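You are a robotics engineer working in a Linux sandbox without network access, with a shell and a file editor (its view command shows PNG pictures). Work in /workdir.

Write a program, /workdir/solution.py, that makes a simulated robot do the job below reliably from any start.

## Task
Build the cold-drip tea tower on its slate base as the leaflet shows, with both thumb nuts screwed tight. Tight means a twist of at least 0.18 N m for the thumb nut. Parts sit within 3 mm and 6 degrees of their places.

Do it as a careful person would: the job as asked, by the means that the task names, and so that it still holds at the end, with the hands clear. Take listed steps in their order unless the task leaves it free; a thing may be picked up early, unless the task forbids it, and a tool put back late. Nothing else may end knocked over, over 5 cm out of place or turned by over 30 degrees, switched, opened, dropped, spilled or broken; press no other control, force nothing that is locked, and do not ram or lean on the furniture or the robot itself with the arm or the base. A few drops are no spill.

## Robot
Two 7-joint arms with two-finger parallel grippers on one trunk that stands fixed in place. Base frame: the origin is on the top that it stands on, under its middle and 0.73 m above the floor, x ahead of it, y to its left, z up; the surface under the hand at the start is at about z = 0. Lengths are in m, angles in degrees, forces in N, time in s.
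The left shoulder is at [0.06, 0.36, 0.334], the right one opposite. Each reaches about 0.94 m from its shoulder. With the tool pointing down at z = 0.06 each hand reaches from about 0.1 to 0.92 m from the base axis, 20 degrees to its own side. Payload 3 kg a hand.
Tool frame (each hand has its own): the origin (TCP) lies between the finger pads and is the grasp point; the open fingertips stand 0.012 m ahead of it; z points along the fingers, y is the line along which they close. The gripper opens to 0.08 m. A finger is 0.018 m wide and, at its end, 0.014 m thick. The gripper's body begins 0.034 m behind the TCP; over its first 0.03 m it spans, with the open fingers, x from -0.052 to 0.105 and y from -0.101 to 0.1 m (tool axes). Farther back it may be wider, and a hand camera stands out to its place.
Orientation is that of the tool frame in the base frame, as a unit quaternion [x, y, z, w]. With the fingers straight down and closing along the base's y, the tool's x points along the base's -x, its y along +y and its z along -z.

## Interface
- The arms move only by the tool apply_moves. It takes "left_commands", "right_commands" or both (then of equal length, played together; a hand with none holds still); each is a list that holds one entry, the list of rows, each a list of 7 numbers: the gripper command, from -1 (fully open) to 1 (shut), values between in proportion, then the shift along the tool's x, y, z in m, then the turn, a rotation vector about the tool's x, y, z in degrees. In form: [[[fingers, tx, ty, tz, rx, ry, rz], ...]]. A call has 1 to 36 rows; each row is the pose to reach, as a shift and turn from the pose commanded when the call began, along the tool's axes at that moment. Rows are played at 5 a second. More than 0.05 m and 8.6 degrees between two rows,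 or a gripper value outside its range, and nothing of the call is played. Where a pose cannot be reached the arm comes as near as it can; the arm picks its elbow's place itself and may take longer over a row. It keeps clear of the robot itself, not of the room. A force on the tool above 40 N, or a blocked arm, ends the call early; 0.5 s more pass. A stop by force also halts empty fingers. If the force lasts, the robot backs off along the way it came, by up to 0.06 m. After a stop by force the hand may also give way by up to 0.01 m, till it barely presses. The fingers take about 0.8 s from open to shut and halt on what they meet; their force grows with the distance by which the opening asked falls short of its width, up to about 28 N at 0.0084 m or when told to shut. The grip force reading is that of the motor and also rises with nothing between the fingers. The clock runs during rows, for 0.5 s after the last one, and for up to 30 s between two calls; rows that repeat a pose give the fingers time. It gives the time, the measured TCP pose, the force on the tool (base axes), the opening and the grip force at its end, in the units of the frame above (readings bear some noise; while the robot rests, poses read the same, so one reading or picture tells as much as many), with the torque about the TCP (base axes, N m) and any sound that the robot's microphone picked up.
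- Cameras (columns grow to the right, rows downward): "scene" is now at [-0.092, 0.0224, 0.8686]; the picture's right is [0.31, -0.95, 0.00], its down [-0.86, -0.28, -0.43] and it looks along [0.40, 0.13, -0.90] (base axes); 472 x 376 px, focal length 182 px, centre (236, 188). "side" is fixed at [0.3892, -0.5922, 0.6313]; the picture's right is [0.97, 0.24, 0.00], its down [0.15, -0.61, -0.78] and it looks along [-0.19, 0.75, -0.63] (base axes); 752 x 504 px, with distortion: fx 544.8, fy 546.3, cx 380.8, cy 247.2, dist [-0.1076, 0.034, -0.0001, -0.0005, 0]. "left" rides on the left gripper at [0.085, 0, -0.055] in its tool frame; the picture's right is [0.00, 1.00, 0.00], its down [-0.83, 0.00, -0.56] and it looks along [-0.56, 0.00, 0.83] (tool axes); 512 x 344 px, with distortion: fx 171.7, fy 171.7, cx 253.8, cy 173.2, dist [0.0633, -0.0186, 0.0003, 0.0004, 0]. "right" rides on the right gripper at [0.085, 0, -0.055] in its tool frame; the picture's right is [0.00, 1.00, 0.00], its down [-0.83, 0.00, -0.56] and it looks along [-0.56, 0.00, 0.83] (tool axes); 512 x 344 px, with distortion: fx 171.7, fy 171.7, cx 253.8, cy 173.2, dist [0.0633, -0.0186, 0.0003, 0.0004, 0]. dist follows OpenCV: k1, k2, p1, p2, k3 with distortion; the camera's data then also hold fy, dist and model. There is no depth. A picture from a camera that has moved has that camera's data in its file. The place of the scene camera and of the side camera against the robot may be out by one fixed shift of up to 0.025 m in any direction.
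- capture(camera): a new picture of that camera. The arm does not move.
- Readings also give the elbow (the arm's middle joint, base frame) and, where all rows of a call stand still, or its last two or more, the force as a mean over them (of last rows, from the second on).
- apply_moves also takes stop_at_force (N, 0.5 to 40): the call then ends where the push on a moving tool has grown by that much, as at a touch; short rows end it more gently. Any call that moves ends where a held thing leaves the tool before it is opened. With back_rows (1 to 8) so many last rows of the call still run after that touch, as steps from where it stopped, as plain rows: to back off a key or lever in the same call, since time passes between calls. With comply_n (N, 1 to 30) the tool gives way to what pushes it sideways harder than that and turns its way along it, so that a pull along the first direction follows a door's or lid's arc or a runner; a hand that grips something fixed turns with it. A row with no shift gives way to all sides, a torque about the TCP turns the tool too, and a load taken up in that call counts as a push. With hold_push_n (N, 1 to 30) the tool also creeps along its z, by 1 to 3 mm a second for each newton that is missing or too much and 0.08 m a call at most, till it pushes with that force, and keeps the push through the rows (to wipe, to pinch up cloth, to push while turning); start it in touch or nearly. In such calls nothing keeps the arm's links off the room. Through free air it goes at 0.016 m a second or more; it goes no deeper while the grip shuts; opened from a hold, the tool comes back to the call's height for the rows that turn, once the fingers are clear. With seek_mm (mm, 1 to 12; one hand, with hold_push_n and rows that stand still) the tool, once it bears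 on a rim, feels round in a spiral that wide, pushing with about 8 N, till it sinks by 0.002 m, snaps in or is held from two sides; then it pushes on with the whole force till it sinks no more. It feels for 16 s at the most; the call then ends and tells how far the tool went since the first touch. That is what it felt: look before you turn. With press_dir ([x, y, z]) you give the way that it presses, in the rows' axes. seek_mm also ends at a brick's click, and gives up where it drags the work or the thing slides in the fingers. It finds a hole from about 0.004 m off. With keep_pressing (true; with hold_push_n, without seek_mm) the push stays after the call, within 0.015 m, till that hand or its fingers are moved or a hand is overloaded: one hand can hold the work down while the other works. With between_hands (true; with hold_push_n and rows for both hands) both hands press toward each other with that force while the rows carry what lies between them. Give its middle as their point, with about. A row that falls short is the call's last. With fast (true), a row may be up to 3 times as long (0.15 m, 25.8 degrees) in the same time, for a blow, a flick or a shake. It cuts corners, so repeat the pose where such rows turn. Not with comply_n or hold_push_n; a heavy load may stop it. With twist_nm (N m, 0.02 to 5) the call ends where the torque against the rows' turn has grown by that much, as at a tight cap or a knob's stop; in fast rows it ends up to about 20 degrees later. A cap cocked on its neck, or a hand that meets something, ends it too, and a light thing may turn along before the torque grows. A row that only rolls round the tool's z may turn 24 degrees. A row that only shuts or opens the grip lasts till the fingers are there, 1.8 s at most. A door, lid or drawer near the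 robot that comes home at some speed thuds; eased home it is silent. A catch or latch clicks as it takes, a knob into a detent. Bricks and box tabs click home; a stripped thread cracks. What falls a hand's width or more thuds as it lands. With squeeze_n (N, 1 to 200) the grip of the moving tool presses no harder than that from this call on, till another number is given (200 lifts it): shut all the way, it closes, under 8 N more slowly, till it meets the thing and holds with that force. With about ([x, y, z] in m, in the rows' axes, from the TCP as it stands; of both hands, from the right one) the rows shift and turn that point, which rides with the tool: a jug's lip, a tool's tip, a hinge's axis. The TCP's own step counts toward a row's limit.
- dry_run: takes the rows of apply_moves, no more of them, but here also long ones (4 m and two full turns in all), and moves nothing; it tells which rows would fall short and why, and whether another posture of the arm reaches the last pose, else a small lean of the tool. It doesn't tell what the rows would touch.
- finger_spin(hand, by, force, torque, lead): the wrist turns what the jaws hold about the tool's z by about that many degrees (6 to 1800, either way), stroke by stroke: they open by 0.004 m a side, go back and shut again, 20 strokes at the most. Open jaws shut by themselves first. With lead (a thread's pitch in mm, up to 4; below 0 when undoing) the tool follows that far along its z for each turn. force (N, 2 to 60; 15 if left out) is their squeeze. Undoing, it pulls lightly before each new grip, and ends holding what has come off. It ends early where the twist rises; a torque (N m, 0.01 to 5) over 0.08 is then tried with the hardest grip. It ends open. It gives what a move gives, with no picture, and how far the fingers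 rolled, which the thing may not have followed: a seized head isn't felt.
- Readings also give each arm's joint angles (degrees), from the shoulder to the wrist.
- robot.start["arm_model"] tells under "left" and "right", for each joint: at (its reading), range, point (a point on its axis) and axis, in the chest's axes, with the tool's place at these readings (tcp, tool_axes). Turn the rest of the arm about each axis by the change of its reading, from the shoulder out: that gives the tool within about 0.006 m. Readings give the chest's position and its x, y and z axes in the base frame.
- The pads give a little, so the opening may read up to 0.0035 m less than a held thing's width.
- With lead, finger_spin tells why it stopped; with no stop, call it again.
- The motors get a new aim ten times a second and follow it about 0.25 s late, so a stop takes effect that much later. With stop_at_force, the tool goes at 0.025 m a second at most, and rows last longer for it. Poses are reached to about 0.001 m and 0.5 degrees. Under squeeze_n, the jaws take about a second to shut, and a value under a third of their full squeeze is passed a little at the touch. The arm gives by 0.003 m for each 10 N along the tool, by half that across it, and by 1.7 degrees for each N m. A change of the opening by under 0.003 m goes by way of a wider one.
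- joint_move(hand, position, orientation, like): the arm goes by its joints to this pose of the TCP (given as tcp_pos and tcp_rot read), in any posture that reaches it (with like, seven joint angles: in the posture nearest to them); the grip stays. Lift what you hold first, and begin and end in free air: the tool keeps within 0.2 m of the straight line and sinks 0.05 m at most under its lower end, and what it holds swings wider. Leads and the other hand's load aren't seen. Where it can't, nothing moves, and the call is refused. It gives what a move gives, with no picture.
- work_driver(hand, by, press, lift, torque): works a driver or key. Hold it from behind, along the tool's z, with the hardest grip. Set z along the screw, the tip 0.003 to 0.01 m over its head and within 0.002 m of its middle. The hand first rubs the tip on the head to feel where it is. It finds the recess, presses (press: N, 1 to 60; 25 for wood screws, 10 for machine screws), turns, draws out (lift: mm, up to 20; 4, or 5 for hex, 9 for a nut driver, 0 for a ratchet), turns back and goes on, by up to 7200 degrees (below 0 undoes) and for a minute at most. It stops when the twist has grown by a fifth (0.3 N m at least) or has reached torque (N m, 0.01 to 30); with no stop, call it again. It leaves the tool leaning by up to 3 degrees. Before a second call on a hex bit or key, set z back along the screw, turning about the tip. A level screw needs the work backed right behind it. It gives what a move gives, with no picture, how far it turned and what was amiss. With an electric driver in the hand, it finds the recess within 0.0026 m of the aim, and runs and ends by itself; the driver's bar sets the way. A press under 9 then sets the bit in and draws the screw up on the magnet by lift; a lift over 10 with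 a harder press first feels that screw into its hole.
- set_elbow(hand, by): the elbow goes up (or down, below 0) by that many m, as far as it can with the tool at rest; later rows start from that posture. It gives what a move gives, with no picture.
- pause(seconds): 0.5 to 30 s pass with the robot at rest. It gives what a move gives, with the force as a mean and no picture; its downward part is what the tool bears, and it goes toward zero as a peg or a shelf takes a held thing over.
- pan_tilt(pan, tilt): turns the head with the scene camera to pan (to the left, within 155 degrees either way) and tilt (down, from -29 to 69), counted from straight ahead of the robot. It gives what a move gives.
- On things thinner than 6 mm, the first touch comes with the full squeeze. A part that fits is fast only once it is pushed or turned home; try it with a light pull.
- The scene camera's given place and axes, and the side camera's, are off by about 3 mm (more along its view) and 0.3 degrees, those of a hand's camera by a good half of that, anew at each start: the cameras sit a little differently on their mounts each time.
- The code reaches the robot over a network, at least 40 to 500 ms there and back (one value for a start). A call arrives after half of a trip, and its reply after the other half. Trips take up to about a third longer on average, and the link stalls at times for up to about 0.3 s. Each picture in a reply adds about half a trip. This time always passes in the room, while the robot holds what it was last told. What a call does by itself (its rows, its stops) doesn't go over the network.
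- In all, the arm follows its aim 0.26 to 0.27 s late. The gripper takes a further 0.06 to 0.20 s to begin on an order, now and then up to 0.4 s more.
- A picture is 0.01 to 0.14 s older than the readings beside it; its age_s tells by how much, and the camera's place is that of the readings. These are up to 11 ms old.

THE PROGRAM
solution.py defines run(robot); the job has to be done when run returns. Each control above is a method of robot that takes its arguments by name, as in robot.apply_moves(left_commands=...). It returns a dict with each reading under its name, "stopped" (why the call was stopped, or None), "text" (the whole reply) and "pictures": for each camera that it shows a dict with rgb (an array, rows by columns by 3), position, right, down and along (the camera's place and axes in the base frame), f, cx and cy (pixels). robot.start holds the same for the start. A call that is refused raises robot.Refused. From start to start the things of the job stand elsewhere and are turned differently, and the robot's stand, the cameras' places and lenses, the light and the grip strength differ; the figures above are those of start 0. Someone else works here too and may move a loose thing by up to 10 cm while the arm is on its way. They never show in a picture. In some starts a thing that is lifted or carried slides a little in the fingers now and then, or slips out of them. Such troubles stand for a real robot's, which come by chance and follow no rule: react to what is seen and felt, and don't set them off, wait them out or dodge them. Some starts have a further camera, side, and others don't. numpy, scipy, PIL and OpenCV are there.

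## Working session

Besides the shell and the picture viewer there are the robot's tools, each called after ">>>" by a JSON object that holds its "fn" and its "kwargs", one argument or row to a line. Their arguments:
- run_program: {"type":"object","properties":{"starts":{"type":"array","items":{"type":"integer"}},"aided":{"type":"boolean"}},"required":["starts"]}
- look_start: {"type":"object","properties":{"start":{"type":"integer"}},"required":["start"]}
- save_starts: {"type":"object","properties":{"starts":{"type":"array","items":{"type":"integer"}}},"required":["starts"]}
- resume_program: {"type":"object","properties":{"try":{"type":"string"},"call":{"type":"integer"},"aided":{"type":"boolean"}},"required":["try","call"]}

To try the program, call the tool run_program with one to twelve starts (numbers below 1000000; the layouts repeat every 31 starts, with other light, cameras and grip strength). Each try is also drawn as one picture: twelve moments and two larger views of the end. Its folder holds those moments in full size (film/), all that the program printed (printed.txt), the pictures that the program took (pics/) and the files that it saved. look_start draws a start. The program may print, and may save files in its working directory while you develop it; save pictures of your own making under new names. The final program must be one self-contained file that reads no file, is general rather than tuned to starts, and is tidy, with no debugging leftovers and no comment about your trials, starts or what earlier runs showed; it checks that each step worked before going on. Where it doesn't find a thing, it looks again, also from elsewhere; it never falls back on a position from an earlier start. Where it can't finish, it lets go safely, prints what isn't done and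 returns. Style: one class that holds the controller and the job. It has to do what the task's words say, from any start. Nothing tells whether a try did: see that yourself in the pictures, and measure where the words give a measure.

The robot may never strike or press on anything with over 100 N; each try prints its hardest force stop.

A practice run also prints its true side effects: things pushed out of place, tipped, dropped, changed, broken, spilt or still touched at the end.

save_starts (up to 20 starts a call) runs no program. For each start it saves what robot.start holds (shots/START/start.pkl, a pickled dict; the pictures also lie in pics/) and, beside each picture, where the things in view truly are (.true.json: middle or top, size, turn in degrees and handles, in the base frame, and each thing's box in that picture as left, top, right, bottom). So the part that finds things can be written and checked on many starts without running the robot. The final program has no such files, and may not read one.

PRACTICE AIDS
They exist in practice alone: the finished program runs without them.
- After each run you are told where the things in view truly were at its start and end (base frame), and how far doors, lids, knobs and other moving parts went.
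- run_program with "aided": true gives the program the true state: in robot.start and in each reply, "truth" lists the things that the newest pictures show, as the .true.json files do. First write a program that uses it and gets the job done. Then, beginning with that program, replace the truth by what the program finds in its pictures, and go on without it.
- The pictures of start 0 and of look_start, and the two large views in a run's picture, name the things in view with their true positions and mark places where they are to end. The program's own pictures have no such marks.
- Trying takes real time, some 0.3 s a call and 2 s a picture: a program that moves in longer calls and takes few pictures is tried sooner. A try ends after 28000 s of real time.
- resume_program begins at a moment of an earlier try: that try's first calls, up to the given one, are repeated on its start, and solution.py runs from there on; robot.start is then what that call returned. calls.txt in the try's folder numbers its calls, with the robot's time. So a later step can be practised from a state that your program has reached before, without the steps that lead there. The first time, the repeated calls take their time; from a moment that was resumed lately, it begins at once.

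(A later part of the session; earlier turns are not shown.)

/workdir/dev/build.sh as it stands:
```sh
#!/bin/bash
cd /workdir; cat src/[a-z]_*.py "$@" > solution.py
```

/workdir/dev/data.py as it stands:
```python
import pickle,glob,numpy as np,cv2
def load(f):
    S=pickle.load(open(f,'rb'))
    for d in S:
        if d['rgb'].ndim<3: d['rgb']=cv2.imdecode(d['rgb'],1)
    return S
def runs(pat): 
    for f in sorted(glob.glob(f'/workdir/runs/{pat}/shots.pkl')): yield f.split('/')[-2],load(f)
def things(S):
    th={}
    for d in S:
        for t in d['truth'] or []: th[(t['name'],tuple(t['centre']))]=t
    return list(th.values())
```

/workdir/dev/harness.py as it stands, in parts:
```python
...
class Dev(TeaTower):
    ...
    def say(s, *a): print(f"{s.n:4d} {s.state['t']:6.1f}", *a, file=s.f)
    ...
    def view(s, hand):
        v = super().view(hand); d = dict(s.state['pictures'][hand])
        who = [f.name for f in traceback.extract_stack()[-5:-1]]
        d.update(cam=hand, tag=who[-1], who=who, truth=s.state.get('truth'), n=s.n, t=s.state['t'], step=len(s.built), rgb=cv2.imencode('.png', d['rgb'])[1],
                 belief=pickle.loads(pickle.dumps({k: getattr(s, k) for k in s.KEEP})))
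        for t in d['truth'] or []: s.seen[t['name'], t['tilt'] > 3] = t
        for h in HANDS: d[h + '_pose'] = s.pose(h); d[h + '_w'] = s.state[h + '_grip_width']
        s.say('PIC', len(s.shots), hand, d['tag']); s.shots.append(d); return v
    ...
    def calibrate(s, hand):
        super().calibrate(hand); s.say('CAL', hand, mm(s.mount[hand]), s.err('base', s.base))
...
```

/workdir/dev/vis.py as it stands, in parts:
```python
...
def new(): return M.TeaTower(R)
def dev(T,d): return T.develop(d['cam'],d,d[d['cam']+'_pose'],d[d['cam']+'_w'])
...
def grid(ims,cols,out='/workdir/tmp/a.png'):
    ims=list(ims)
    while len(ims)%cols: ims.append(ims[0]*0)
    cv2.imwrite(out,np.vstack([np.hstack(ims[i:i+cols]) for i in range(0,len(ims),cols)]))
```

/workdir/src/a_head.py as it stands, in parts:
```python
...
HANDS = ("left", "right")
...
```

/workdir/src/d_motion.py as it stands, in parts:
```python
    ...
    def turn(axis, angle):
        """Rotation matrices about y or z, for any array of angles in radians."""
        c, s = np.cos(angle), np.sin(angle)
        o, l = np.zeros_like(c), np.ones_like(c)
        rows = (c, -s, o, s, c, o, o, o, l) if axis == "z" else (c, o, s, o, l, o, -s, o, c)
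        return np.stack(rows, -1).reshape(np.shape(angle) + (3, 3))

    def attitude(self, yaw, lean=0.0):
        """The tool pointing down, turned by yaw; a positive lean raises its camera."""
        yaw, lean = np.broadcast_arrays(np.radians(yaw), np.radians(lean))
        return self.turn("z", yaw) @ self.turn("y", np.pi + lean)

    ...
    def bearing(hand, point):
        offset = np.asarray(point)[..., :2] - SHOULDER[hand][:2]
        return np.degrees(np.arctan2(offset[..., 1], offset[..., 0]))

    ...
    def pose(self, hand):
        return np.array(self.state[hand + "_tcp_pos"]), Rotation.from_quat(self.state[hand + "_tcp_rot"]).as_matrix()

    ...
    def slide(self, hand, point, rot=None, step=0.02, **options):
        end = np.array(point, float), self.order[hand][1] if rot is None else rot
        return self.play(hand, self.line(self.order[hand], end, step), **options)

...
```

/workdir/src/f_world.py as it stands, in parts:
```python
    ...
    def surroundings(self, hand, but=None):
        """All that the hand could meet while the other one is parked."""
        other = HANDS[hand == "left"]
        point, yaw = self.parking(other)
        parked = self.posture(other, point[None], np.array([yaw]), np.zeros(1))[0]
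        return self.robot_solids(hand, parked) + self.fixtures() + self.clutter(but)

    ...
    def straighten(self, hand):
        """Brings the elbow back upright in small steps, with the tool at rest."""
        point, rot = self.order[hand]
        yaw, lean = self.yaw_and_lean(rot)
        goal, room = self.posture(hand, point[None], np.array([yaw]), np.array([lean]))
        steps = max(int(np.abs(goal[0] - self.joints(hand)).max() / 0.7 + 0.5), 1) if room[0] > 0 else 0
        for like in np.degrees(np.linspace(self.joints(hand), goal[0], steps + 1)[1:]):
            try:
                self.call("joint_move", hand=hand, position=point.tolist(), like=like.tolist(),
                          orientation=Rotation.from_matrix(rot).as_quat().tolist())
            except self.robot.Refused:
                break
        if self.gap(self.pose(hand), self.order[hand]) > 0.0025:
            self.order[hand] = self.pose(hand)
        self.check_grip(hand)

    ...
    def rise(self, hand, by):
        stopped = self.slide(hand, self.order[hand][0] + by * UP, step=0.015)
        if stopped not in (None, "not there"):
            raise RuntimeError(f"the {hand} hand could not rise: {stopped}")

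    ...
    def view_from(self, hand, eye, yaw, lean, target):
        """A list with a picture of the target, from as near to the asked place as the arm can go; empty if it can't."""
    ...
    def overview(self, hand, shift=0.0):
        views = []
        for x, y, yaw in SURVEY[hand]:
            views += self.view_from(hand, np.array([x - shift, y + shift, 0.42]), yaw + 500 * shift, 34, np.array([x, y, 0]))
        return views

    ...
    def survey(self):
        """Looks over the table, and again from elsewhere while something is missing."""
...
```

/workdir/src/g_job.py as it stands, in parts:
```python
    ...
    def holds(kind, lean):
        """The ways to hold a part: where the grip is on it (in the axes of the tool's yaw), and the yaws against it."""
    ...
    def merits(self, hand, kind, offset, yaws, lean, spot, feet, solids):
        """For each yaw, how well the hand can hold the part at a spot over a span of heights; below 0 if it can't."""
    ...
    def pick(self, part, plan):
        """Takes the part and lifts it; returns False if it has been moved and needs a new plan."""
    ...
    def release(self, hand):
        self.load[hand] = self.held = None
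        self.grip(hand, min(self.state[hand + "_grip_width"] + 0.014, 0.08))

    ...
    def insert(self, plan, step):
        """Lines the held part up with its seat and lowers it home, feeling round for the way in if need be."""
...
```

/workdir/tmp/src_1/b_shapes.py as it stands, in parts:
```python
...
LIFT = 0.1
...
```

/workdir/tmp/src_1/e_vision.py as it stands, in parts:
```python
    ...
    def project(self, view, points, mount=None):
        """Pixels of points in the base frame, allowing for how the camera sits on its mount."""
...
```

```bash
cd /workdir && cat > dev/m_drop.py <<'P'
class Main(Dev):
    def main(s):
        for hand in HANDS: s.rise(hand, max(0.36 - s.pose(hand)[0][2], 0))
        s.survey()
        for hand in reversed(HANDS): s.calibrate(hand)
        rng=np.random.default_rng(int(abs(s.base[0])*1e4))
        for part in sorted(s.loose,key=lambda p:p['spot'][1]):
            if part['kind']=='yoke': continue
            try:
                for _ in range(2):
                    best=None
                    for h in HANDS:
                        S=s.surroundings(h,part)
                        for lean in (0,-15,-25):
                            hold=s.holds(part['kind'],lean)[0]
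                            a=s.merits(h,part['kind'],hold[0],hold[1],lean,part['spot'],(0,LIFT),S)
                            b=s.merits(h,part['kind'],hold[0],hold[1],lean+70,part['spot'],(.11-hold[0][2],LIFT+.02),S)
                            m=np.minimum(a,b); i=m.argmax()
                            if best is None or m[i]>best[0]+.05: best=(m[i],dict(hand=h,lean=lean,hold=hold,pick_yaw=hold[1][i],put_yaw=0,relay=None))
                    if best[0]<.3: raise RuntimeError('no room')
                    plan=best[1]; h=plan['hand']
                    if s.pick(part,plan): break
                p=s.order[h][0]; R=s.attitude(part['spot'][2]+plan['pick_yaw'],plan['lean']+70)
                s.slide(h,p,R); s.slide(h,[*p[:2],.11],R); s.release(h); s.say('DROP',part['kind'],s.state.get('heard')); s.rise(h,.1); s.view(h)
            except RuntimeError as e: s.say('SKIP',part['kind'],e); s.held=None; s.load={h:None for h in HANDS}
        for hand in HANDS: s.overview(hand)
        th={}
        for d in s.shots[-6:]:
            for t in d['truth']: th[t['name'],tuple(np.round(t['centre'],2))]=t
        for t in sorted(th.values(),key=lambda t:t['centre'][1]):
            s.say('T',t['name'],t['centre'],t['tilt'],t['yaw'],t['foot_top_z'])
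            if t['tilt']>3:
                c=np.array(t['centre']); h='left' if c[1]<.1 and c[0]<.3 or c[1]>.1 and c[0]>.35 else 'right'
                for hh,off in ((.2,.04),(.2,.12)):
                    y=s.bearing(h,c)+rng.uniform(-60,60)
                    s.view_from(h,c*(1,1,0)+s.turn('z',np.radians(y))@(-off,0,hh),y,20 if off<.1 else 0,c)
P
dev/build.sh dev/harness.py dev/m_drop.py
```

```text
(no output)
```

>>> {"fn": "run_program", "kwargs": {
  "starts": [4,8],
  "aided": true
}}

```text
start 4: the program ran to its end; ended at 680 s after 279 calls; force stops 0; side effects: none; picture: runs/024_start4/film.png
truly, at the start (base frame, m): slate base middle [0.235, -0.042, 0.07], turned -162.0 degrees; carafe middle [0.284, 0.195, 0.04], turned 60.0 degrees; pillar middle [0.152, 0.203, 0.045], turned -84.0 degrees; pillar middle [0.213, -0.172, 0.045], turned 152.0 degrees; yoke middle [0.475, 0.208, 0.007], turned -87.0 degrees; leaf chamber middle [0.319, 0.352, 0.034], turned 97.0 degrees; filter middle [0.43, -0.17, 0.039], turned 101.0 degrees; drip valve middle [0.37, -0.26, 0.02], turned 7.0 degrees; water globe middle [0.414, -0.061, 0.037], turned 96.0 degrees; globe lid middle [0.278, -0.278, 0.014], turned 162.0 degrees; thumb nut middle [0.429, 0.059, 0.011], turned -24.0 degrees; thumb nut middle [0.547, -0.278, 0.011], turned 107.0 degrees; leaflet middle [0.639, -0.02, 0.133], turned -90.0 degrees
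truly, at the end (base frame, m): slate base middle [0.235, -0.042, 0.07], turned -162.0 degrees; carafe middle [0.265, 0.202, 0.036], turned 70.0 degrees; pillar middle [0.126, 0.208, 0.014], turned -100.0 degrees; pillar middle [0.146, -0.231, 0.014], turned -99.0 degrees; yoke middle [0.475, 0.208, 0.007], turned -87.0 degrees; leaf chamber middle [0.319, 0.352, 0.034], turned 97.0 degrees; filter middle [0.434, -0.166, 0.014], turned 151.0 degrees; drip valve middle [0.316, -0.269, 0.02], turned 9.0 degrees; water globe middle [0.385, -0.095, 0.036], turned 113.0 degrees; globe lid middle [0.183, -0.278, 0.014], turned 162.0 degrees; thumb nut middle [0.441, 0.037, 0.011], turned 85.0 degrees; thumb nut middle [0.553, -0.313, 0.011], turned -88.0 degrees
built 0 cpu 34

start 8: the program ran to its end; ended at 546 s after 232 calls; force stops 0; side effects: none; picture: runs/024_start8/film.png
truly, at the start (base frame, m): slate base middle [0.293, 0.034, 0.07], turned -178.0 degrees; carafe middle [0.327, 0.173, 0.04], turned 154.0 degrees; pillar middle [0.47, 0.094, 0.045], turned -178.0 degrees; pillar middle [0.125, 0.018, 0.045], turned 172.0 degrees; yoke middle [0.453, 0.308, 0.007], turned -96.0 degrees; leaf chamber middle [0.124, 0.151, 0.034], turned -109.0 degrees; filter middle [0.213, 0.237, 0.039], turned 165.0 degrees; drip valve middle [0.311, -0.154, 0.02], turned -176.0 degrees; water globe middle [0.486, -0.2, 0.037], turned -96.0 degrees; globe lid middle [0.304, -0.312, 0.014], turned 11.0 degrees; thumb nut middle [0.216, 0.317, 0.011], turned -77.0 degrees; thumb nut middle [0.447, 0.048, 0.011], turned 73.0 degrees; leaflet middle [0.645, 0.081, 0.133], turned -89.0 degrees
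truly, at the end (base frame, m): slate base middle [0.293, 0.034, 0.07], turned -178.0 degrees; carafe middle [0.342, 0.191, 0.036], turned 140.0 degrees; pillar middle [0.46, 0.122, 0.014], turned -159.0 degrees; pillar middle [0.125, 0.018, 0.045], turned 172.0 degrees; yoke middle [0.453, 0.308, 0.007], turned -96.0 degrees; leaf chamber middle [0.051, 0.136, 0.034], turned -111.0 degrees; filter middle [0.212, 0.236, 0.014], turned 53.0 degrees; drip valve middle [0.246, -0.167, 0.02], turned -176.0 degrees; water globe middle [0.531, -0.207, 0.036], turned -97.0 degrees; globe lid middle [0.225, -0.356, 0.014], turned 10.0 degrees; thumb nut middle [0.216, 0.317, 0.011], turned -77.0 degrees; thumb nut middle [0.447, 0.048, 0.011], turned 73.0 degrees; leaflet middle [0.645, 0.081, 0.133], turned -89.0 degrees
built 0 cpu 32
```

```bash
cd /workdir && for r in 4 8; do grep -E " T [a-z]|SKIP|DROP" runs/024_start$r/log.txt | cut -c1-100 | awk '{$1="";$2="";printf "%s |",$0}'; echo; done; python3 - <<'P'
import sys; sys.path.insert(0,'dev')
from vis import *
ims=[]
for r in (4,8):
    S=load(f'runs/024_start{r}/shots.pkl'); T=new()
    print(S[-1]['truth'][0])
    for d in S[-14:]:
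        if d['who'][-2]!='main' or d['tag']!='view_from': continue
        T.__dict__.update(d['belief']); v=dev(T,d)
        ts=[t for t in d['truth'] if t['tilt']>3]
        if not ts: continue
        t=min(ts,key=lambda t:np.linalg.norm(np.array(t['centre'])-d['position'])); px=T.project(v,np.array(t['centre']))
        A=np.array([[-2,0,110+2*px[0]],[0,-2,110+2*px[1]]]); im=cv2.warpAffine((255*(d['rgb'][:,:,::-1]/255)**.7).astype(np.uint8),A,(220,220),flags=cv2.INTER_CUBIC)
        cv2.putText(im,f"{t['name']} {t['tilt']}",(3,14),0,.5,(0,0,255),1); ims.append(im)
grid(ims,6)
P
```

```text
  DROP lid None |  DROP thumb nut None |  DROP drip valve None |  DROP pillar None |  DROP filter None |  DROP water globe None |  DROP thumb nut None |  DROP carafe None |  DROP pillar None |  SKIP leaf chamber no room |  T thumb nut [0.553, -0.313, 0.011] 180 -88.0 [0.0, 0.021] |  T globe lid [0.183, -0.278, 0.014] 0 162.0 [0.0, 0.027] |  T drip valve [0.316, -0.269, 0.02] 0 9.0 [0.0, 0.04] |  T pillar [0.146, -0.231, 0.014] 90 -99.0 [-0.005, 0.032] |  T filter [0.434, -0.166, 0.014] 101 151.0 [-0.022, 0.051] |  T water globe [0.385, -0.095, 0.036] 58 113.0 [-0.027, 0.099] |  T slate base [0.235, -0.042, 0.07] 0 -162.0 [0.0, 0.139] |  T leaflet [0.639, -0.02, 0.133] 0 -90.0 [0.0, 0.265] |  T thumb nut [0.441, 0.037, 0.011] 180 85.0 [0.0, 0.021] |  T carafe [0.265, 0.202, 0.036] 90 70.0 [-0.007, 0.079] |  T pillar [0.126, 0.208, 0.014] 90 -100.0 [-0.003, 0.031] |  T yoke [0.475, 0.208, 0.007] 0 -87.0 [0.0, 0.014] |  T leaf chamber [0.319, 0.352, 0.034] 0 97.0 [0.0, 0.068] |
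  DROP lid None |  DROP water globe None |  DROP drip valve None |  SKIP pillar no room |  SKIP thumb nut no room |  DROP pillar None |  DROP leaf chamber None |  DROP carafe None |  DROP filter None |  SKIP thumb nut no room |  T globe lid [0.225, -0.356, 0.014] 0 10.0 [0.0, 0.027] |  T water globe [0.531, -0.207, 0.036] 58 -97.0 [-0.017, 0.088] |  T drip valve [0.246, -0.167, 0.02] 0 -176.0 [0.0, 0.04] |  T pillar [0.125, 0.018, 0.045] 0 172.0 [0.0, 0.09] |  T slate base [0.293, 0.034, 0.07] 0 -178.0 [0.0, 0.139] |  T thumb nut [0.447, 0.048, 0.011] 0 73.0 [0.0, 0.021] |  T leaflet [0.645, 0.081, 0.133] 0 -89.0 [0.0, 0.265] |  T pillar [0.46, 0.122, 0.014] 90 -159.0 [-0.003, 0.03] |  T leaf chamber [0.051, 0.136, 0.034] 0 -111.0 [0.0, 0.068] |  T carafe [0.342, 0.191, 0.036] 90 140.0 [-0.008, 0.08] |  T filter [0.212, 0.236, 0.014] 101 53.0 [-0.018, 0.047] |  T yoke [0.453, 0.308, 0.007] 0 -96.0 [0.0, 0.014] |  T thumb nut [0.216, 0.317, 0.011] 0 -77.0 [0.0, 0.021] |
{'name': 'slate base', 'centre': [0.235, -0.042, 0.07], 'size': [0.2, 0.12, 0.139], 'yaw': -162.0, 'tilt': 0, 'foot_top_z': [0.0, 0.139]}
{'name': 'slate base', 'centre': [0.293, 0.034, 0.07], 'size': [0.2, 0.12, 0.139], 'yaw': -178.0, 'tilt': 0, 'foot_top_z': [0.0, 0.139]}
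```

View /workdir/tmp/a.png

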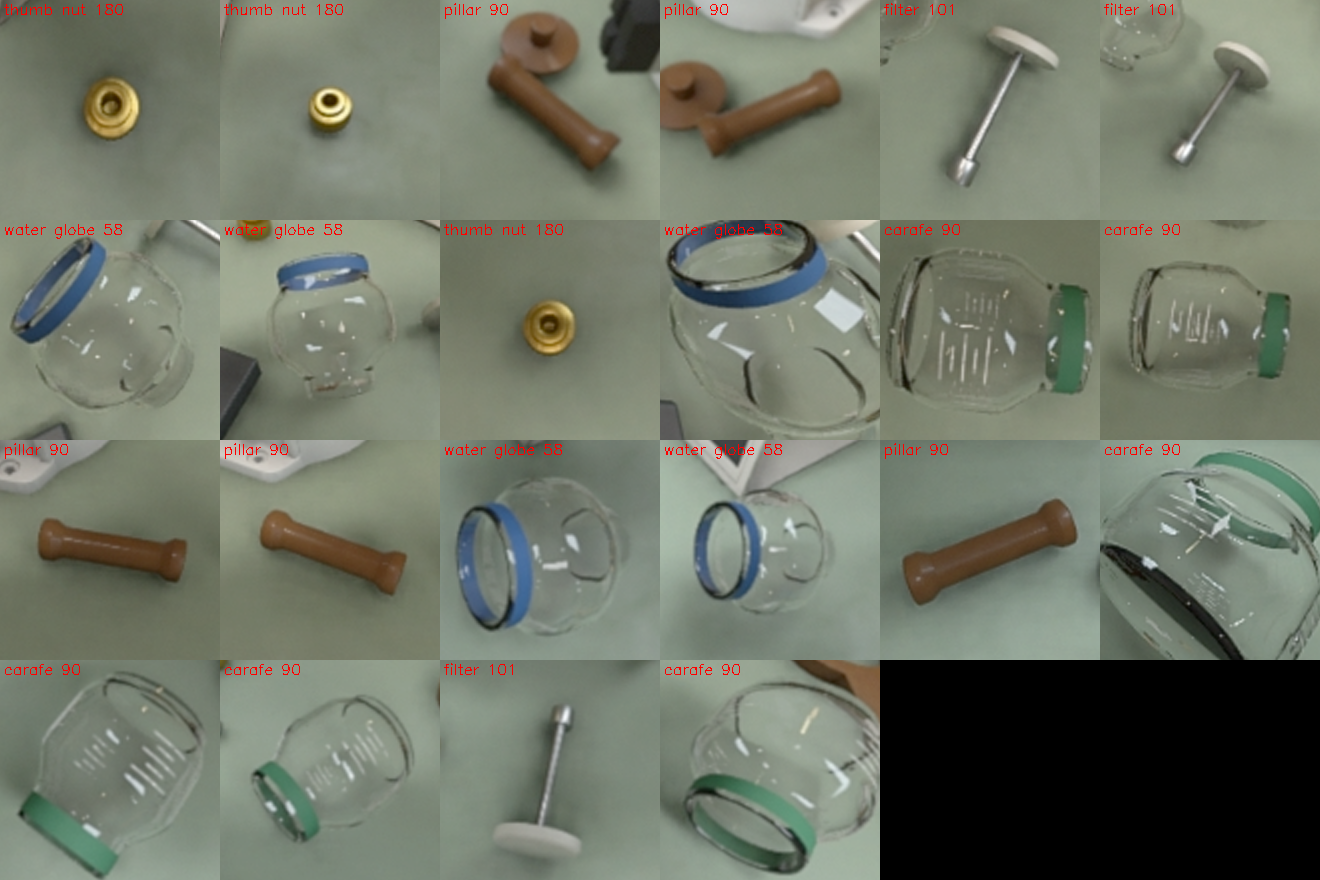

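```bash
cd /workdir; wc -l src/*.py dev/*.py; cat src/a_head.py src/b_shapes.py src/c_init.py
```

```text
    43 src/a_head.py
    62 src/b_shapes.py
    18 src/c_init.py
   261 src/d_motion.py
   227 src/e_vision.py
   248 src/f_world.py
   283 src/g_job.py
   137 src/h_main.py
   119 dev/aided1.py
    17 dev/close.py
    13 dev/data.py
     9 dev/ed.py
    29 dev/fake.py
    37 dev/geo.py
    80 dev/harness.py
    47 dev/lib0.py
    25 dev/m_api.py
    23 dev/m_closeups.py
    36 dev/m_drop.py
    20 dev/m_fine.py
    19 dev/m_guard.py
    11 dev/m_ins.py
    21 dev/m_nut.py
   274 dev/motion.py
    17 dev/moves.py
    16 dev/sheet.py
    12 dev/ss.py
    45 dev/survey1.py
     7 dev/truth.py
    45 dev/tune.py
    26 dev/vis.py
  2227 total
"""Builds the cold-drip tea tower with two arms and their hand cameras."""
import cv2
import numpy as np
from scipy.spatial.transform import Rotation

HANDS = ("left", "right")
SIDE = {"left": 1.0, "right": -1.0}
SHOULDER = {hand: np.array([0.06, 0.36 * SIDE[hand], 0.334]) for hand in HANDS}
LINKS = np.array([(0, 0, 0), (0, 0, 0), (0, 0, .316), (.0825, 0, 0), (-.0825, 0, .384), (0, 0, 0), (-.088, 0, .207)])
UP = np.array([0.0, 0.0, 1.0])

# Balls that cover an arm: link, centre in the link's frame, radius.  Link 6 is the tool.
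ARM_BALLS = (
    [(0, 0, y, 0, .066) for y in (-.065, .065)]
    + [(2, 0, 0, z, .066) for z in (-.2, -.1)]
    + [(3, 0, y, 0, .068) for y in (-.05, .05)]
    + [(4, 0, 0, z, .07) for z in (-.3, -.22)]
    + [(4, 0, y, z, r) for y, z, r in ((.04, -.14, .06), (.07, -.07, .055), (.075, 0, .062), (0, 0, .062))]
    + [(5, -.088, 0, z, .058) for z in (-.01, .035)]
    + [(6, 0, 0, -.14, .05), (6, 0, .07, -.138, .034), (6, 0, -.07, -.138, .034)]
    + [(6, 0, y, -.098, .032) for y in np.linspace(-.075, .075, 7)]
    + [(6, 0, y, -.07, .025) for y in np.linspace(-.08, .08, 7)]
    + [(6, x, y, -.044, .01) for x in (-.011, .011) for y in np.linspace(-.092, .092, 14)]
    + [(6, -.037, y, z, .018) for y in (-.018, .018) for z in (-.072, -.095)]
    + [(6, .094, 0, -.068, .025), (6, .065, 0, -.085, .012), (6, .045, 0, -.096, .012)]
)
# Balls of one finger: distance from its pad, place along the tool's z, radius.
FINGER_BALLS = ((.007, .004, .008), (.009, -.006, .009), (.014, -.017, .011), (.015, -.027, .012))
# Convex pieces of one finger as its camera sees them; a corner is (half width, distance from the pad, tool z).
HAND_HULLS = (((.0095, 0, .0125), (.0095, .0145, .0125), (.0095, 0, -.007), (.0095, .0145, -.007)),
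              ((.0095, .008, -.005), (.0095, .0145, -.005), (.011, .016, -.028), (.011, .027, -.026)),
              ((.011, .002, -.03), (.011, .027, -.026), (.011, 0, -.038), (.011, .027, -.038)))
PALM_EDGE = np.array([0.018, 0, -0.0365])
MOUNT_SLACK = np.array([.002, .002, .002, .003, .003, .003])
CAMERA = np.array([[0.085, 0, -0.055], [-0.56, 0, 0.83]])
# How far a fit may move a thing that stands on the table, and a little more for what the arm's readings miss.
FLAT = np.array([.002, .002, 0, 0, 0, .02])
STEADY = np.array([0, 0, .001, .002, .002, 0])
# Where a part feels for its seat, in turn: mm along the tool's x (what its camera judges worst) and y, and a yaw in degrees.
NUDGES = np.array([(0, 0, 0), (1.1, 0, 0), (-1.1, 0, 0), (0, .5, .5), (0, -.5, -.5), (.5, -1.1, .5), (-.5, 1.1, -.5),
                   (2.2, .5, 0), (-2.2, -.5, 0), (-1, -1.2, .5), (1, 1.2, -.5), (2.2, -.9, -.5), (-2.2, .9, .5),
                   (3.3, 0, 0), (-3.3, 0, 0), (0, 2.2, 1), (0, -2.2, -1), (1.6, 2.2, 0), (-1.6, -2.2, 0),
                   (1.6, -2.2, 0), (-1.6, 2.2, 0)]) * (0.001, 0.001, 1)

# Each part in mm: radius, height, lowest place of the fingertips on it, width between the pads.
PARTS = {
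    "yoke": (39, 14, 2.5, 13.5), "drip valve": (27, 40, 20, 53.5), "pillar": (13.5, 90, 78, 26),
    "leaf chamber": (29.5, 68, 44, 49), "carafe": (36, 80, 64, 47), "water globe": (36, 74, 63, 51),
    "lid": (28, 27, 13.5, 16.5), "filter": (21, 78, 66, 12.5), "thumb nut": (13.5, 21, 4.5, 26),
}
PARTS = {kind: np.array(sizes) / 1000 for kind, sizes in PARTS.items()}
# The leaflet's steps: the part, its place along the base, and the height of its foot as it enters and at rest.
STEPS = (
    ("carafe", 0, .024, .020), ("pillar", -.07, .139, .020), ("pillar", .07, .139, .020), ("yoke", 0, .139, .110),
    ("thumb nut", -.07, .139, .131), ("thumb nut", .07, .139, .131), ("leaf chamber", 0, .124, .104),
    ("filter", 0, .172, .109), ("drip valve", 0, .172, .164), ("water globe", 0, .204, .194), ("lid", 0, .268, .261),
)
TABLE = (-0.08, 0.68, -0.47, 0.66)
# Where each camera stands to see the whole table: x, y, yaw.
SURVEY = {"left": ((.47, .42, 0), (.25, .45, 0), (.2, .1, -45), (.45, .12, -20)), "right": ((.45, -.2, 0), (.2, -.15, 45))}
LEANS = (0, 15, -15, 25, -25, 35, -35, 45, 55)
LIFT = 0.1
# The nuts: the height of a tight one's foot, the height of the grip on it, and its thread's lead in mm.
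NUT_TIGHT, NUT_GRIP, LEAD = 0.124, 0.144, 1.25

# What the cameras see of each thing: a colour and its drums, in mm.  A drum is (x, half length, half width, radius,
# foot, top); a negative radius makes it a hole.
SHAPES = {
    "base": {"grey": [(0, 99.7, 59.8, 0, 0, 20)],
             "brass": [(0, 0, 0, 36.4, 22, 23), (0, 0, 0, -33.6, 22, 23), (-70, 0, 0, 3.7, 20, 138), (70, 0, 0, 3.7, 20, 138)]},
    "carafe": {"dark": [(0, 0, 0, 23.7, 67.8, 80)]},
    "pillar": {"wood": [(0, 0, 0, 13.3, 1.5, 8.3), (0, 0, 0, 9.6, 8.3, 82.8), (0, 0, 0, 13.3, 82.8, 89.5)]},
    "yoke": {"wood": [(0, 0, 0, 39, 0, 14), (0, 70, 0, 17, 0, 14), (0, 0, 0, -26, 0, 14)]},
    "thumb nut": {"brass": [(0, 0, 0, 9.7, 0, 5.6), (0, 0, 0, 13.4, 5.6, 18.8), (0, 0, 0, 11.6, 18.8, 20.2),
                            (0, 0, 0, 9.5, 20.2, 21.6)]},
    "leaf chamber": {"dark": [(0, 0, 0, 24.9, 65, 68)], "cork": [(0, 0, 0, 29, 20.2, 32.5)]},
    "filter": {"white": [(0, 0, 0, 20.6, 4.3, 7.8)]},
    "drip valve": {"solid": [(0, 0, 0, 20.5, 0, 9.2), (0, 0, 0, 26.9, 9.2, 40.6)]},
    "water globe": {"dark": [(0, 0, 0, 25.7, 64.2, 73.7)]},
    "lid": {"wood": [(0, 0, 0, 22, 0, 8.6), (0, 0, 0, 27.9, 8.6, 12), (0, 0, 0, 8.5, 12, 27)]},
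}
# How each thing is told from the rest: the step of the search in mm, the yaws to try, and level loops of
# (colour, share of the loop that shows it, or below 0 that must not, x, half length, half width, radius, height).
SIGNS = {
    "base": (12, range(0, 180, 12), [("grey", .8, 0, 90, 50, 0, 20), ("grey", -.6, 0, 100, 60, 12, 12)]),
    "leaflet": (10, range(-12, 13, 3), [("paper", .9, -88, 0, 205, 0, 14), ("paper", -.8, -106, 0, 205, 0, 0),
                                        ("paper", .9, -50, 0, 205, 0, 80)]),
    "carafe": (4, [0], [("dark", .8, 0, 0, 0, 22.5, 76), ("dark", -.9, 0, 0, 0, 11, 76), ("green", .3, 0, 0, 0, 23, 71),
                        ("blue", -.4, 0, 0, 0, 23, 71), ("wood", -.5, 0, 0, 0, 22.5, 76)]),
    "pillar": (5, [0], [("wood", .9, 0, 0, 0, 9, 88), ("wood", .9, 0, 0, 0, 4, 60), ("wood", .9, 0, 0, 0, 4, 30),
                        ("wood", .9, 0, 0, 0, 8, 5), ("wood", -.9, 0, 0, 0, 21, 88), ("wood", -.9, 0, 0, 0, 26, 5)]),
    "yoke": (7, range(0, 180, 12), [("wood", .9, 0, 0, 0, 32.5, 12), ("wood", -.8, 0, 0, 0, 10, 7),
                                    ("wood", .9, -62, 16, 0, 8, 12), ("wood", .9, 62, 16, 0, 8, 12),
                                    ("wood", -.6, 0, 50, 0, 52, 7)]),
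    "thumb nut": (5, [0], [("brass", .9, 0, 0, 0, 3, 15), ("brass", .9, 0, 0, 0, 9.5, 15), ("brass", -.3, 0, 0, 0, 24, 12),
                           ("table", .7, 0, 0, 0, 24, 12)]),
    "leaf chamber": (4, [0], [("dark", .7, 0, 0, 0, 23.5, 66), ("cork", .5, 0, 0, 0, 27.5, 27), ("cork", -.8, 0, 0, 0, 39, 27),
                              ("wood", -.4, 0, 0, 0, 23.5, 66), ("grey", -.6, 0, 0, 0, 20, 40), ("wood", -.4, 0, 0, 0, 10, 27)]),
    "filter": (6, [0], [("white", .8, 0, 0, 0, 15, 5), ("white", -.6, 0, 0, 0, 29, 3)]),
    "drip valve": (6, [0], [("grey", .8, 0, 0, 0, 21, 40), ("grey", .8, 0, 0, 0, 9, 40), ("grey", -.6, 0, 0, 0, 36, 38),
                            ("solid", .9, 0, 0, 0, 21, 14)]),
    "water globe": (4, [0], [("dark", .7, 0, 0, 0, 24.5, 71), ("dark", -.9, 0, 0, 0, 12, 71), ("blue", .25, 0, 0, 0, 25, 68),
                             ("green", -.6, 0, 0, 0, 25, 68), ("wood", -.5, 0, 0, 0, 24.5, 71)]),
    "lid": (6, [0], [("wood", .9, 0, 0, 0, 22, 11), ("wood", .9, 0, 0, 0, 9, 11), ("wood", -.6, 0, 0, 0, 38, 9)]),
}


class TeaTower:
    def __init__(self, robot):
        self.robot = robot
        self.state = dict(robot.start)
        self.limits = np.radians(robot.start["arm_model"]["left"]["range"])
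        self.order = {hand: self.pose(hand) for hand in HANDS}
        self.opening = {hand: 0.08 for hand in HANDS}
        self.load = {hand: None for hand in HANDS}
        self.mount = {hand: np.zeros(6) for hand in HANDS}
        self.leaflet = None
        self.base = None
        self.loose = []
        self.built = []
        self.held = None
        self.barred = []
        self.decoys = []
```

```bash
cd /workdir; cat src/d_motion.py
```

```text
    # ------------------------------------------------------------------ kinematics

    @staticmethod
    def turn(axis, angle):
        """Rotation matrices about y or z, for any array of angles in radians."""
        c, s = np.cos(angle), np.sin(angle)
        o, l = np.zeros_like(c), np.ones_like(c)
        rows = (c, -s, o, s, c, o, o, o, l) if axis == "z" else (c, o, s, o, l, o, -s, o, c)
        return np.stack(rows, -1).reshape(np.shape(angle) + (3, 3))

    def attitude(self, yaw, lean=0.0):
        """The tool pointing down, turned by yaw; a positive lean raises its camera."""
        yaw, lean = np.broadcast_arrays(np.radians(yaw), np.radians(lean))
        return self.turn("z", yaw) @ self.turn("y", np.pi + lean)

    @staticmethod
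    def yaw_and_lean(rot):
        return np.degrees(np.arctan2(-rot[0, 1], rot[1, 1])), np.degrees(np.arctan2(rot[2, 0], -rot[2, 2]))

    @staticmethod
    def bearing(hand, point):
        offset = np.asarray(point)[..., :2] - SHOULDER[hand][:2]
        return np.degrees(np.arctan2(offset[..., 1], offset[..., 0]))

    def twist(self, hand, point, yaw):
        """The yaw counted from the arm's own direction, within the range of the last joint."""
        middle = -45 * SIDE[hand]
        return (yaw - self.bearing(hand, point) - middle + 180) % 360 - 180 + middle

    def frames(self, hand, joints):
        """Origins (n, 7, 3) and axes (n, 7, 3, 3) of the links for n postures."""
        origin = np.tile(SHOULDER[hand], (len(joints), 1))
        axes = np.tile(np.eye(3), (len(joints), 1, 1))
        origins, rotations = [], []
        for i, link in enumerate(LINKS):
            origin = origin + axes @ link
            axes = axes @ (self.turn("y", joints[:, i]) if i % 2 else self.turn("z", -SIDE[hand] * joints[:, i]))
            origins.append(origin)
            rotations.append(axes)
        return np.stack(origins, 1), np.stack(rotations, 1)

    def solve(self, hand, joints, points, rots, rounds):
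        """The postures nearest to the given ones that reach the poses, and their room to the joint limits."""
        low, high = self.limits.T
        for _ in range(rounds + 1):
            origins, axes = self.frames(hand, joints)
            spin = -SIDE[hand] * axes[:, :, :, 2]
            spin[:, 1::2] = axes[:, 1::2, :, 1]
            jacobian = np.concatenate([np.cross(spin, origins[:, 6:] - origins), 0.3 * spin], 2)
            error = np.hstack([points - origins[:, 6],
                               0.3 * Rotation.from_matrix(rots @ axes[:, 6].transpose(0, 2, 1)).as_rotvec()])
            for _ in range(2):
                square = jacobian.transpose(0, 2, 1) @ jacobian + 1e-5 * np.eye(6)
                step = (jacobian @ np.linalg.solve(square, error[..., None]))[..., 0]
                held = ((joints <= low) & (step < 0)) | ((joints >= high) & (step > 0))
                if not held.any():
                    break
                jacobian[held] = 0
            joints = np.clip(joints + step / np.maximum(1, np.abs(step).max(1, keepdims=True) / 0.4), low, high)
        room = np.degrees(np.minimum(joints - low, high - joints))
        room[:, 3] = np.minimum(room[:, 3], np.degrees(joints[:, 3]) - 40)
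        return joints, np.where(np.linalg.norm(error, axis=1) < 0.002, room.min(1), -90.0)

    def posture(self, hand, points, yaws, leans):
        """Elbow-up postures for the poses, and their room to the joint limits in degrees."""
        seed = np.tile([0.0, 10, 0, 130, 0, 40, 0], (len(points), 1))
        seed[:, 0] = -SIDE[hand] * self.bearing(hand, points)
        seed[:, 6] = SIDE[hand] * self.twist(hand, points, yaws)
        rots = self.attitude(yaws, leans)
        joints, room = self.solve(hand, np.radians(seed), points, rots, 14)
        for who, point, rot in self.barred:
            room[(who == hand) & (np.linalg.norm((points - point)[:, :2], axis=1) < 0.03) & ((rots * rot).sum((1, 2)) > 2.9)] = -90
        return joints, room

    # ------------------------------------------------------------------ clearance

    def balls(self, hand, joints, opening, load=None):
        """Centres (n, m, 3) and radii (m) of the balls that cover the arm and its load."""
        rows = ARM_BALLS + [(6, 0, s * (opening / 2 + y), z, r) for s in (-1, 1) for y, z, r in FINGER_BALLS]
        rows = np.array(rows + [(6, *ball) for ball in (load or [])])
        origins, axes = self.frames(hand, joints)
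        link = rows[:, 0].astype(int)
        return origins[:, link] + np.einsum("nmij,mj->nmi", axes[:, link], rows[:, 1:4]), rows[:, 4]

    @staticmethod
    def distance(points, solids):
        """Distance from points to the nearest upright solid (x, y, yaw, half x, half y, rounding, foot, top)."""
        nearest = np.full(points.shape[:-1], np.inf)
        for x, y, yaw, half_x, half_y, rounding, foot, top in solids:
            dx, dy = points[..., 0] - x, points[..., 1] - y
            if half_x or half_y:
                c, s = np.cos(np.radians(yaw)), np.sin(np.radians(yaw))
                dx, dy = np.abs(c * dx + s * dy) - half_x, np.abs(c * dy - s * dx) - half_y
                across = np.hypot(np.maximum(dx, 0), np.maximum(dy, 0)) + np.minimum(np.maximum(dx, dy), 0) - rounding
            else:
                across = np.hypot(dx, dy) - rounding
            along = np.maximum(foot - points[..., 2], points[..., 2] - top)
            outside = np.hypot(np.maximum(across, 0), np.maximum(along, 0))
            nearest = np.minimum(nearest, outside + np.minimum(np.maximum(across, along), 0))
        return nearest

    @staticmethod
    def stand():
        """The mast and the arms' feet, with the room that the robot keeps round them."""
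        solids = [(0, 0, 0, 0, 0, .055, 0, .09), (-.02, 0, 0, .09, .03, 0, .08, .11)]
        solids += [(-0.15 * (z + .075), 0, 0, 0, 0, .025 if z < .34 else .008, z, z + .05) for z in np.arange(.1, .8, .05)]
        for x, y, _ in SHOULDER.values():
            solids += [(x, y, 0, 0, 0, .064, 0, .3), (x - .085, y, 0, .07, .095, 0, 0, .03), (x - .07, y, 0, .07, .07, 0, 0, .13),
                       (x, y, 0, 0, 0, .096, .03, .14), (x, y, 0, 0, 0, .072, 0, .06)]
        return solids

    def robot_solids(self, hand, other_joints=None):
        """The stand and the other arm."""
        other = HANDS[hand == "left"]
        centres, radii = self.balls(other, self.joints(other)[None] if other_joints is None else other_joints, 0.08)
        return self.stand() + [(x, y, 0, 0, 0, r, z - .8 * r, z + .8 * r) for (x, y, z), r in zip(centres[0], radii) if r > .024]

    def clearance(self, hand, joints, solids, opening, load=None):
        """For each posture, the gap between the moving arm and the solids, the table or its own shoulder."""
        centres, radii = self.balls(hand, joints, opening, load)
        gaps = self.distance(centres[:, 4:], solids) - radii[4:]
        table = (centres[..., 2] - radii)[:, :len(ARM_BALLS)].min(1)
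        own = np.linalg.norm(centres[:, 8:, None] - centres[:, None, :4], axis=3) - radii[8:, None] - radii[:4]
        return np.minimum(np.minimum(gaps.min(1), table), own.min((1, 2)) + 0.03)

    # ------------------------------------------------------------------ moving

    def call(self, control, **arguments):
        reply = getattr(self.robot, control)(**arguments)
        self.state.update(reply)
        return reply

    def pose(self, hand):
        return np.array(self.state[hand + "_tcp_pos"]), Rotation.from_quat(self.state[hand + "_tcp_rot"]).as_matrix()

    def joints(self, hand):
        return np.radians(self.state[hand + "_joint angles"])

    def play(self, hand, poses, **options):
        """Moves the tool through the poses, one row each; returns why it was stopped, or None.

        Rows count from the pose last ordered, which the arm meets only to about a millimetre, so that pose is kept.
        """
        grip = float(np.clip(1 - self.opening[hand] / 0.04, -1, 1))
        for first in range(0, len(poses), 36):
            point, rot = self.order[hand]
            part = poses[first:first + 36]
            rows = [[grip, *(rot.T @ (p - point)).tolist(), *Rotation.from_matrix(rot.T @ r).as_rotvec(degrees=True).tolist()]
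                    for p, r in part]
            stopped = self.call("apply_moves", **{hand + "_commands": [rows]}, **options)["stopped"]
            miss = self.gap(self.pose(hand), part[-1])
            self.order[hand] = self.pose(hand) if stopped or miss > 0.0025 or "comply_n" in options else part[-1]
            self.check_grip(hand)
            if stopped or miss > 0.008:
                return stopped or "not there"
        return None

    @staticmethod
    def gap(a, b):
        """How far apart two poses are, with a turn counted as the way of a point 0.1 m off its axis."""
        return max(np.linalg.norm(a[0] - b[0]), 0.1 * Rotation.from_matrix(a[1].T @ b[1]).magnitude())

    def check_grip(self, hand):
        """Notices a part that has left the fingers."""
        if self.held and self.held["hand"] == hand:
            kind = self.held["part"]["kind"]
            if self.state[hand + "_gripper_force"] < 3 or self.state[hand + "_grip_width"] < PARTS[kind][3] - 0.006:
                self.load[hand] = self.held = None
                raise RuntimeError(f"the {kind} slipped out of the fingers")

    def line(self, start, end, step):
        """Poses along a straight line, no more than step apart."""
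        turn = Rotation.from_matrix(start[1].T @ end[1]).as_rotvec()
        count = int(max(np.linalg.norm(end[0] - start[0]) / step, np.linalg.norm(turn) / 0.1) + 0.999) or 1
        return [(start[0] + (end[0] - start[0]) * t, start[1] @ Rotation.from_rotvec(turn * t).as_matrix())
                for t in np.arange(1, count + 1) / count]

    def slide(self, hand, point, rot=None, step=0.02, **options):
        end = np.array(point, float), self.order[hand][1] if rot is None else rot
        return self.play(hand, self.line(self.order[hand], end, step), **options)

    def within_reach(self, hand, way):
        """Pushes rows of (radius, bearing, height, twist, lean) out or in till the wrist can follow."""
        way = way.copy()
        twist, lean = np.radians(way[:, 3]), np.radians(way[:, 4])
        out = np.sin(lean) * np.cos(twist)
        flat = np.sqrt(1 - out ** 2)
        rise = way[:, 2] + 0.207 * np.cos(lean) + 0.088 * out * np.cos(lean) / flat - 0.334
        aside = (0.207 + 0.088 * out / flat) * np.sin(lean) * np.sin(twist)
        near, far = (np.sqrt(np.maximum(reach ** 2 - rise ** 2 - aside ** 2, 0.01)) for reach in (0.24, 0.69))
        offset = 0.207 * out - 0.088 * flat
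        way[:, 0] = np.clip(way[:, 0], near - offset, far - offset)
        return way

    def polar(self, hand, point, yaw, lean):
        radius = np.linalg.norm(point[:2] - SHOULDER[hand][:2])
        return np.array([radius, self.bearing(hand, point), point[2], self.twist(hand, point, yaw), lean])

    def sweep(self, hand, corners, step):
        """Poses along arcs round the shoulder through the corners, easing into each."""
        ways = []
        for a, b in zip(corners, corners[1:]):
            change = b - a
            length = np.linalg.norm([change[0], np.radians(change[1]) * max(a[0], b[0]), change[2]])
            angle = np.hypot(change[1] + change[3], change[4])
            if length > 1e-4 or angle > 0.1:
                count = int(1.2 * max(length / step, angle / 7.5)) + 2
                t = np.arange(1, count + 1) / count
                ways.append(a + np.outer(t - 0.19 * np.sin(2 * np.pi * t) / (2 * np.pi), change))
        way = np.vstack(ways) if ways else corners[-1][None]
        way[:-1] = self.within_reach(hand, way[:-1])
        bearing = np.radians(way[:, 1])
        points = np.column_stack([SHOULDER[hand][0] + way[:, 0] * np.cos(bearing),
                                  SHOULDER[hand][1] + way[:, 0] * np.sin(bearing), way[:, 2]])
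        return list(zip(points, self.attitude(way[:, 1] + way[:, 3], way[:, 4])))

    def follow(self, hand, joints, poses):
        """The postures that the arm is expected to pass, or None where it could not follow."""
        passed = []
        for point, rot in poses:
            joints, room = self.solve(hand, joints.reshape(1, 7), point[None], rot[None], 3)
            if room[0] < 0:
                return None
            passed.append(joints[0])
        return np.array(passed)

    def route(self, hand, point, yaw, lean, solids):
        """The lowest way over everything to the pose; failing that, the one with the widest gap."""
        start = self.polar(hand, self.order[hand][0], *self.yaw_and_lean(self.order[hand][1]))
        end = self.polar(hand, point, yaw, lean)
        step = 0.028 if self.load[hand] else 0.04
        best, widest = None, -np.inf
        heights = [z for z in np.arange(0.1, 0.5, 0.04) if z > min(start[2], end[2])]
        for radius, height in [(None, None)] + [(radius, z) for radius in (None, 0.33, 0.5, 0.62) for z in heights]:
            corners = [start, end]
            if height is not None:
                over = np.array(corners)
                over[:, 2] = np.maximum(height, over[:, 2])
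                middle = [] if radius is None else [np.array([radius, *corner[1:]]) for corner in over]
                corners = [start, *self.within_reach(hand, np.array([over[0], *middle, over[1]])), end]
            poses = [self.order[hand]]
            for pose in self.sweep(hand, corners, step):
                poses += self.line(poses[-1], pose, 0.044) if self.apart(poses[-1], pose) else [pose]
            joints = self.follow(hand, self.joints(hand), poses)
            if joints is None:
                continue
            gaps = self.clearance(hand, joints, solids, self.opening[hand], self.load[hand])
            points = np.array([p for p, _ in poses])
            away = np.minimum(np.linalg.norm(points - points[0], axis=1) * 0.3 + gaps[0],
                              np.linalg.norm(points - points[-1], axis=1) * 0.3 + gaps[-1])
            tight = gaps < np.minimum(0.025, away - 0.002)
            if not tight.any():
                return poses[1:]
            if gaps[tight].min() > max(widest, min(0.002, gaps[0] - 0.003)):
                best, widest = poses[1:], gaps[tight].min()
        return best

    @staticmethod
    def apart(a, b):
        return np.linalg.norm(a[0] - b[0]) > 0.045 or Rotation.from_matrix(a[1].T @ b[1]).magnitude() > 0.14
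```

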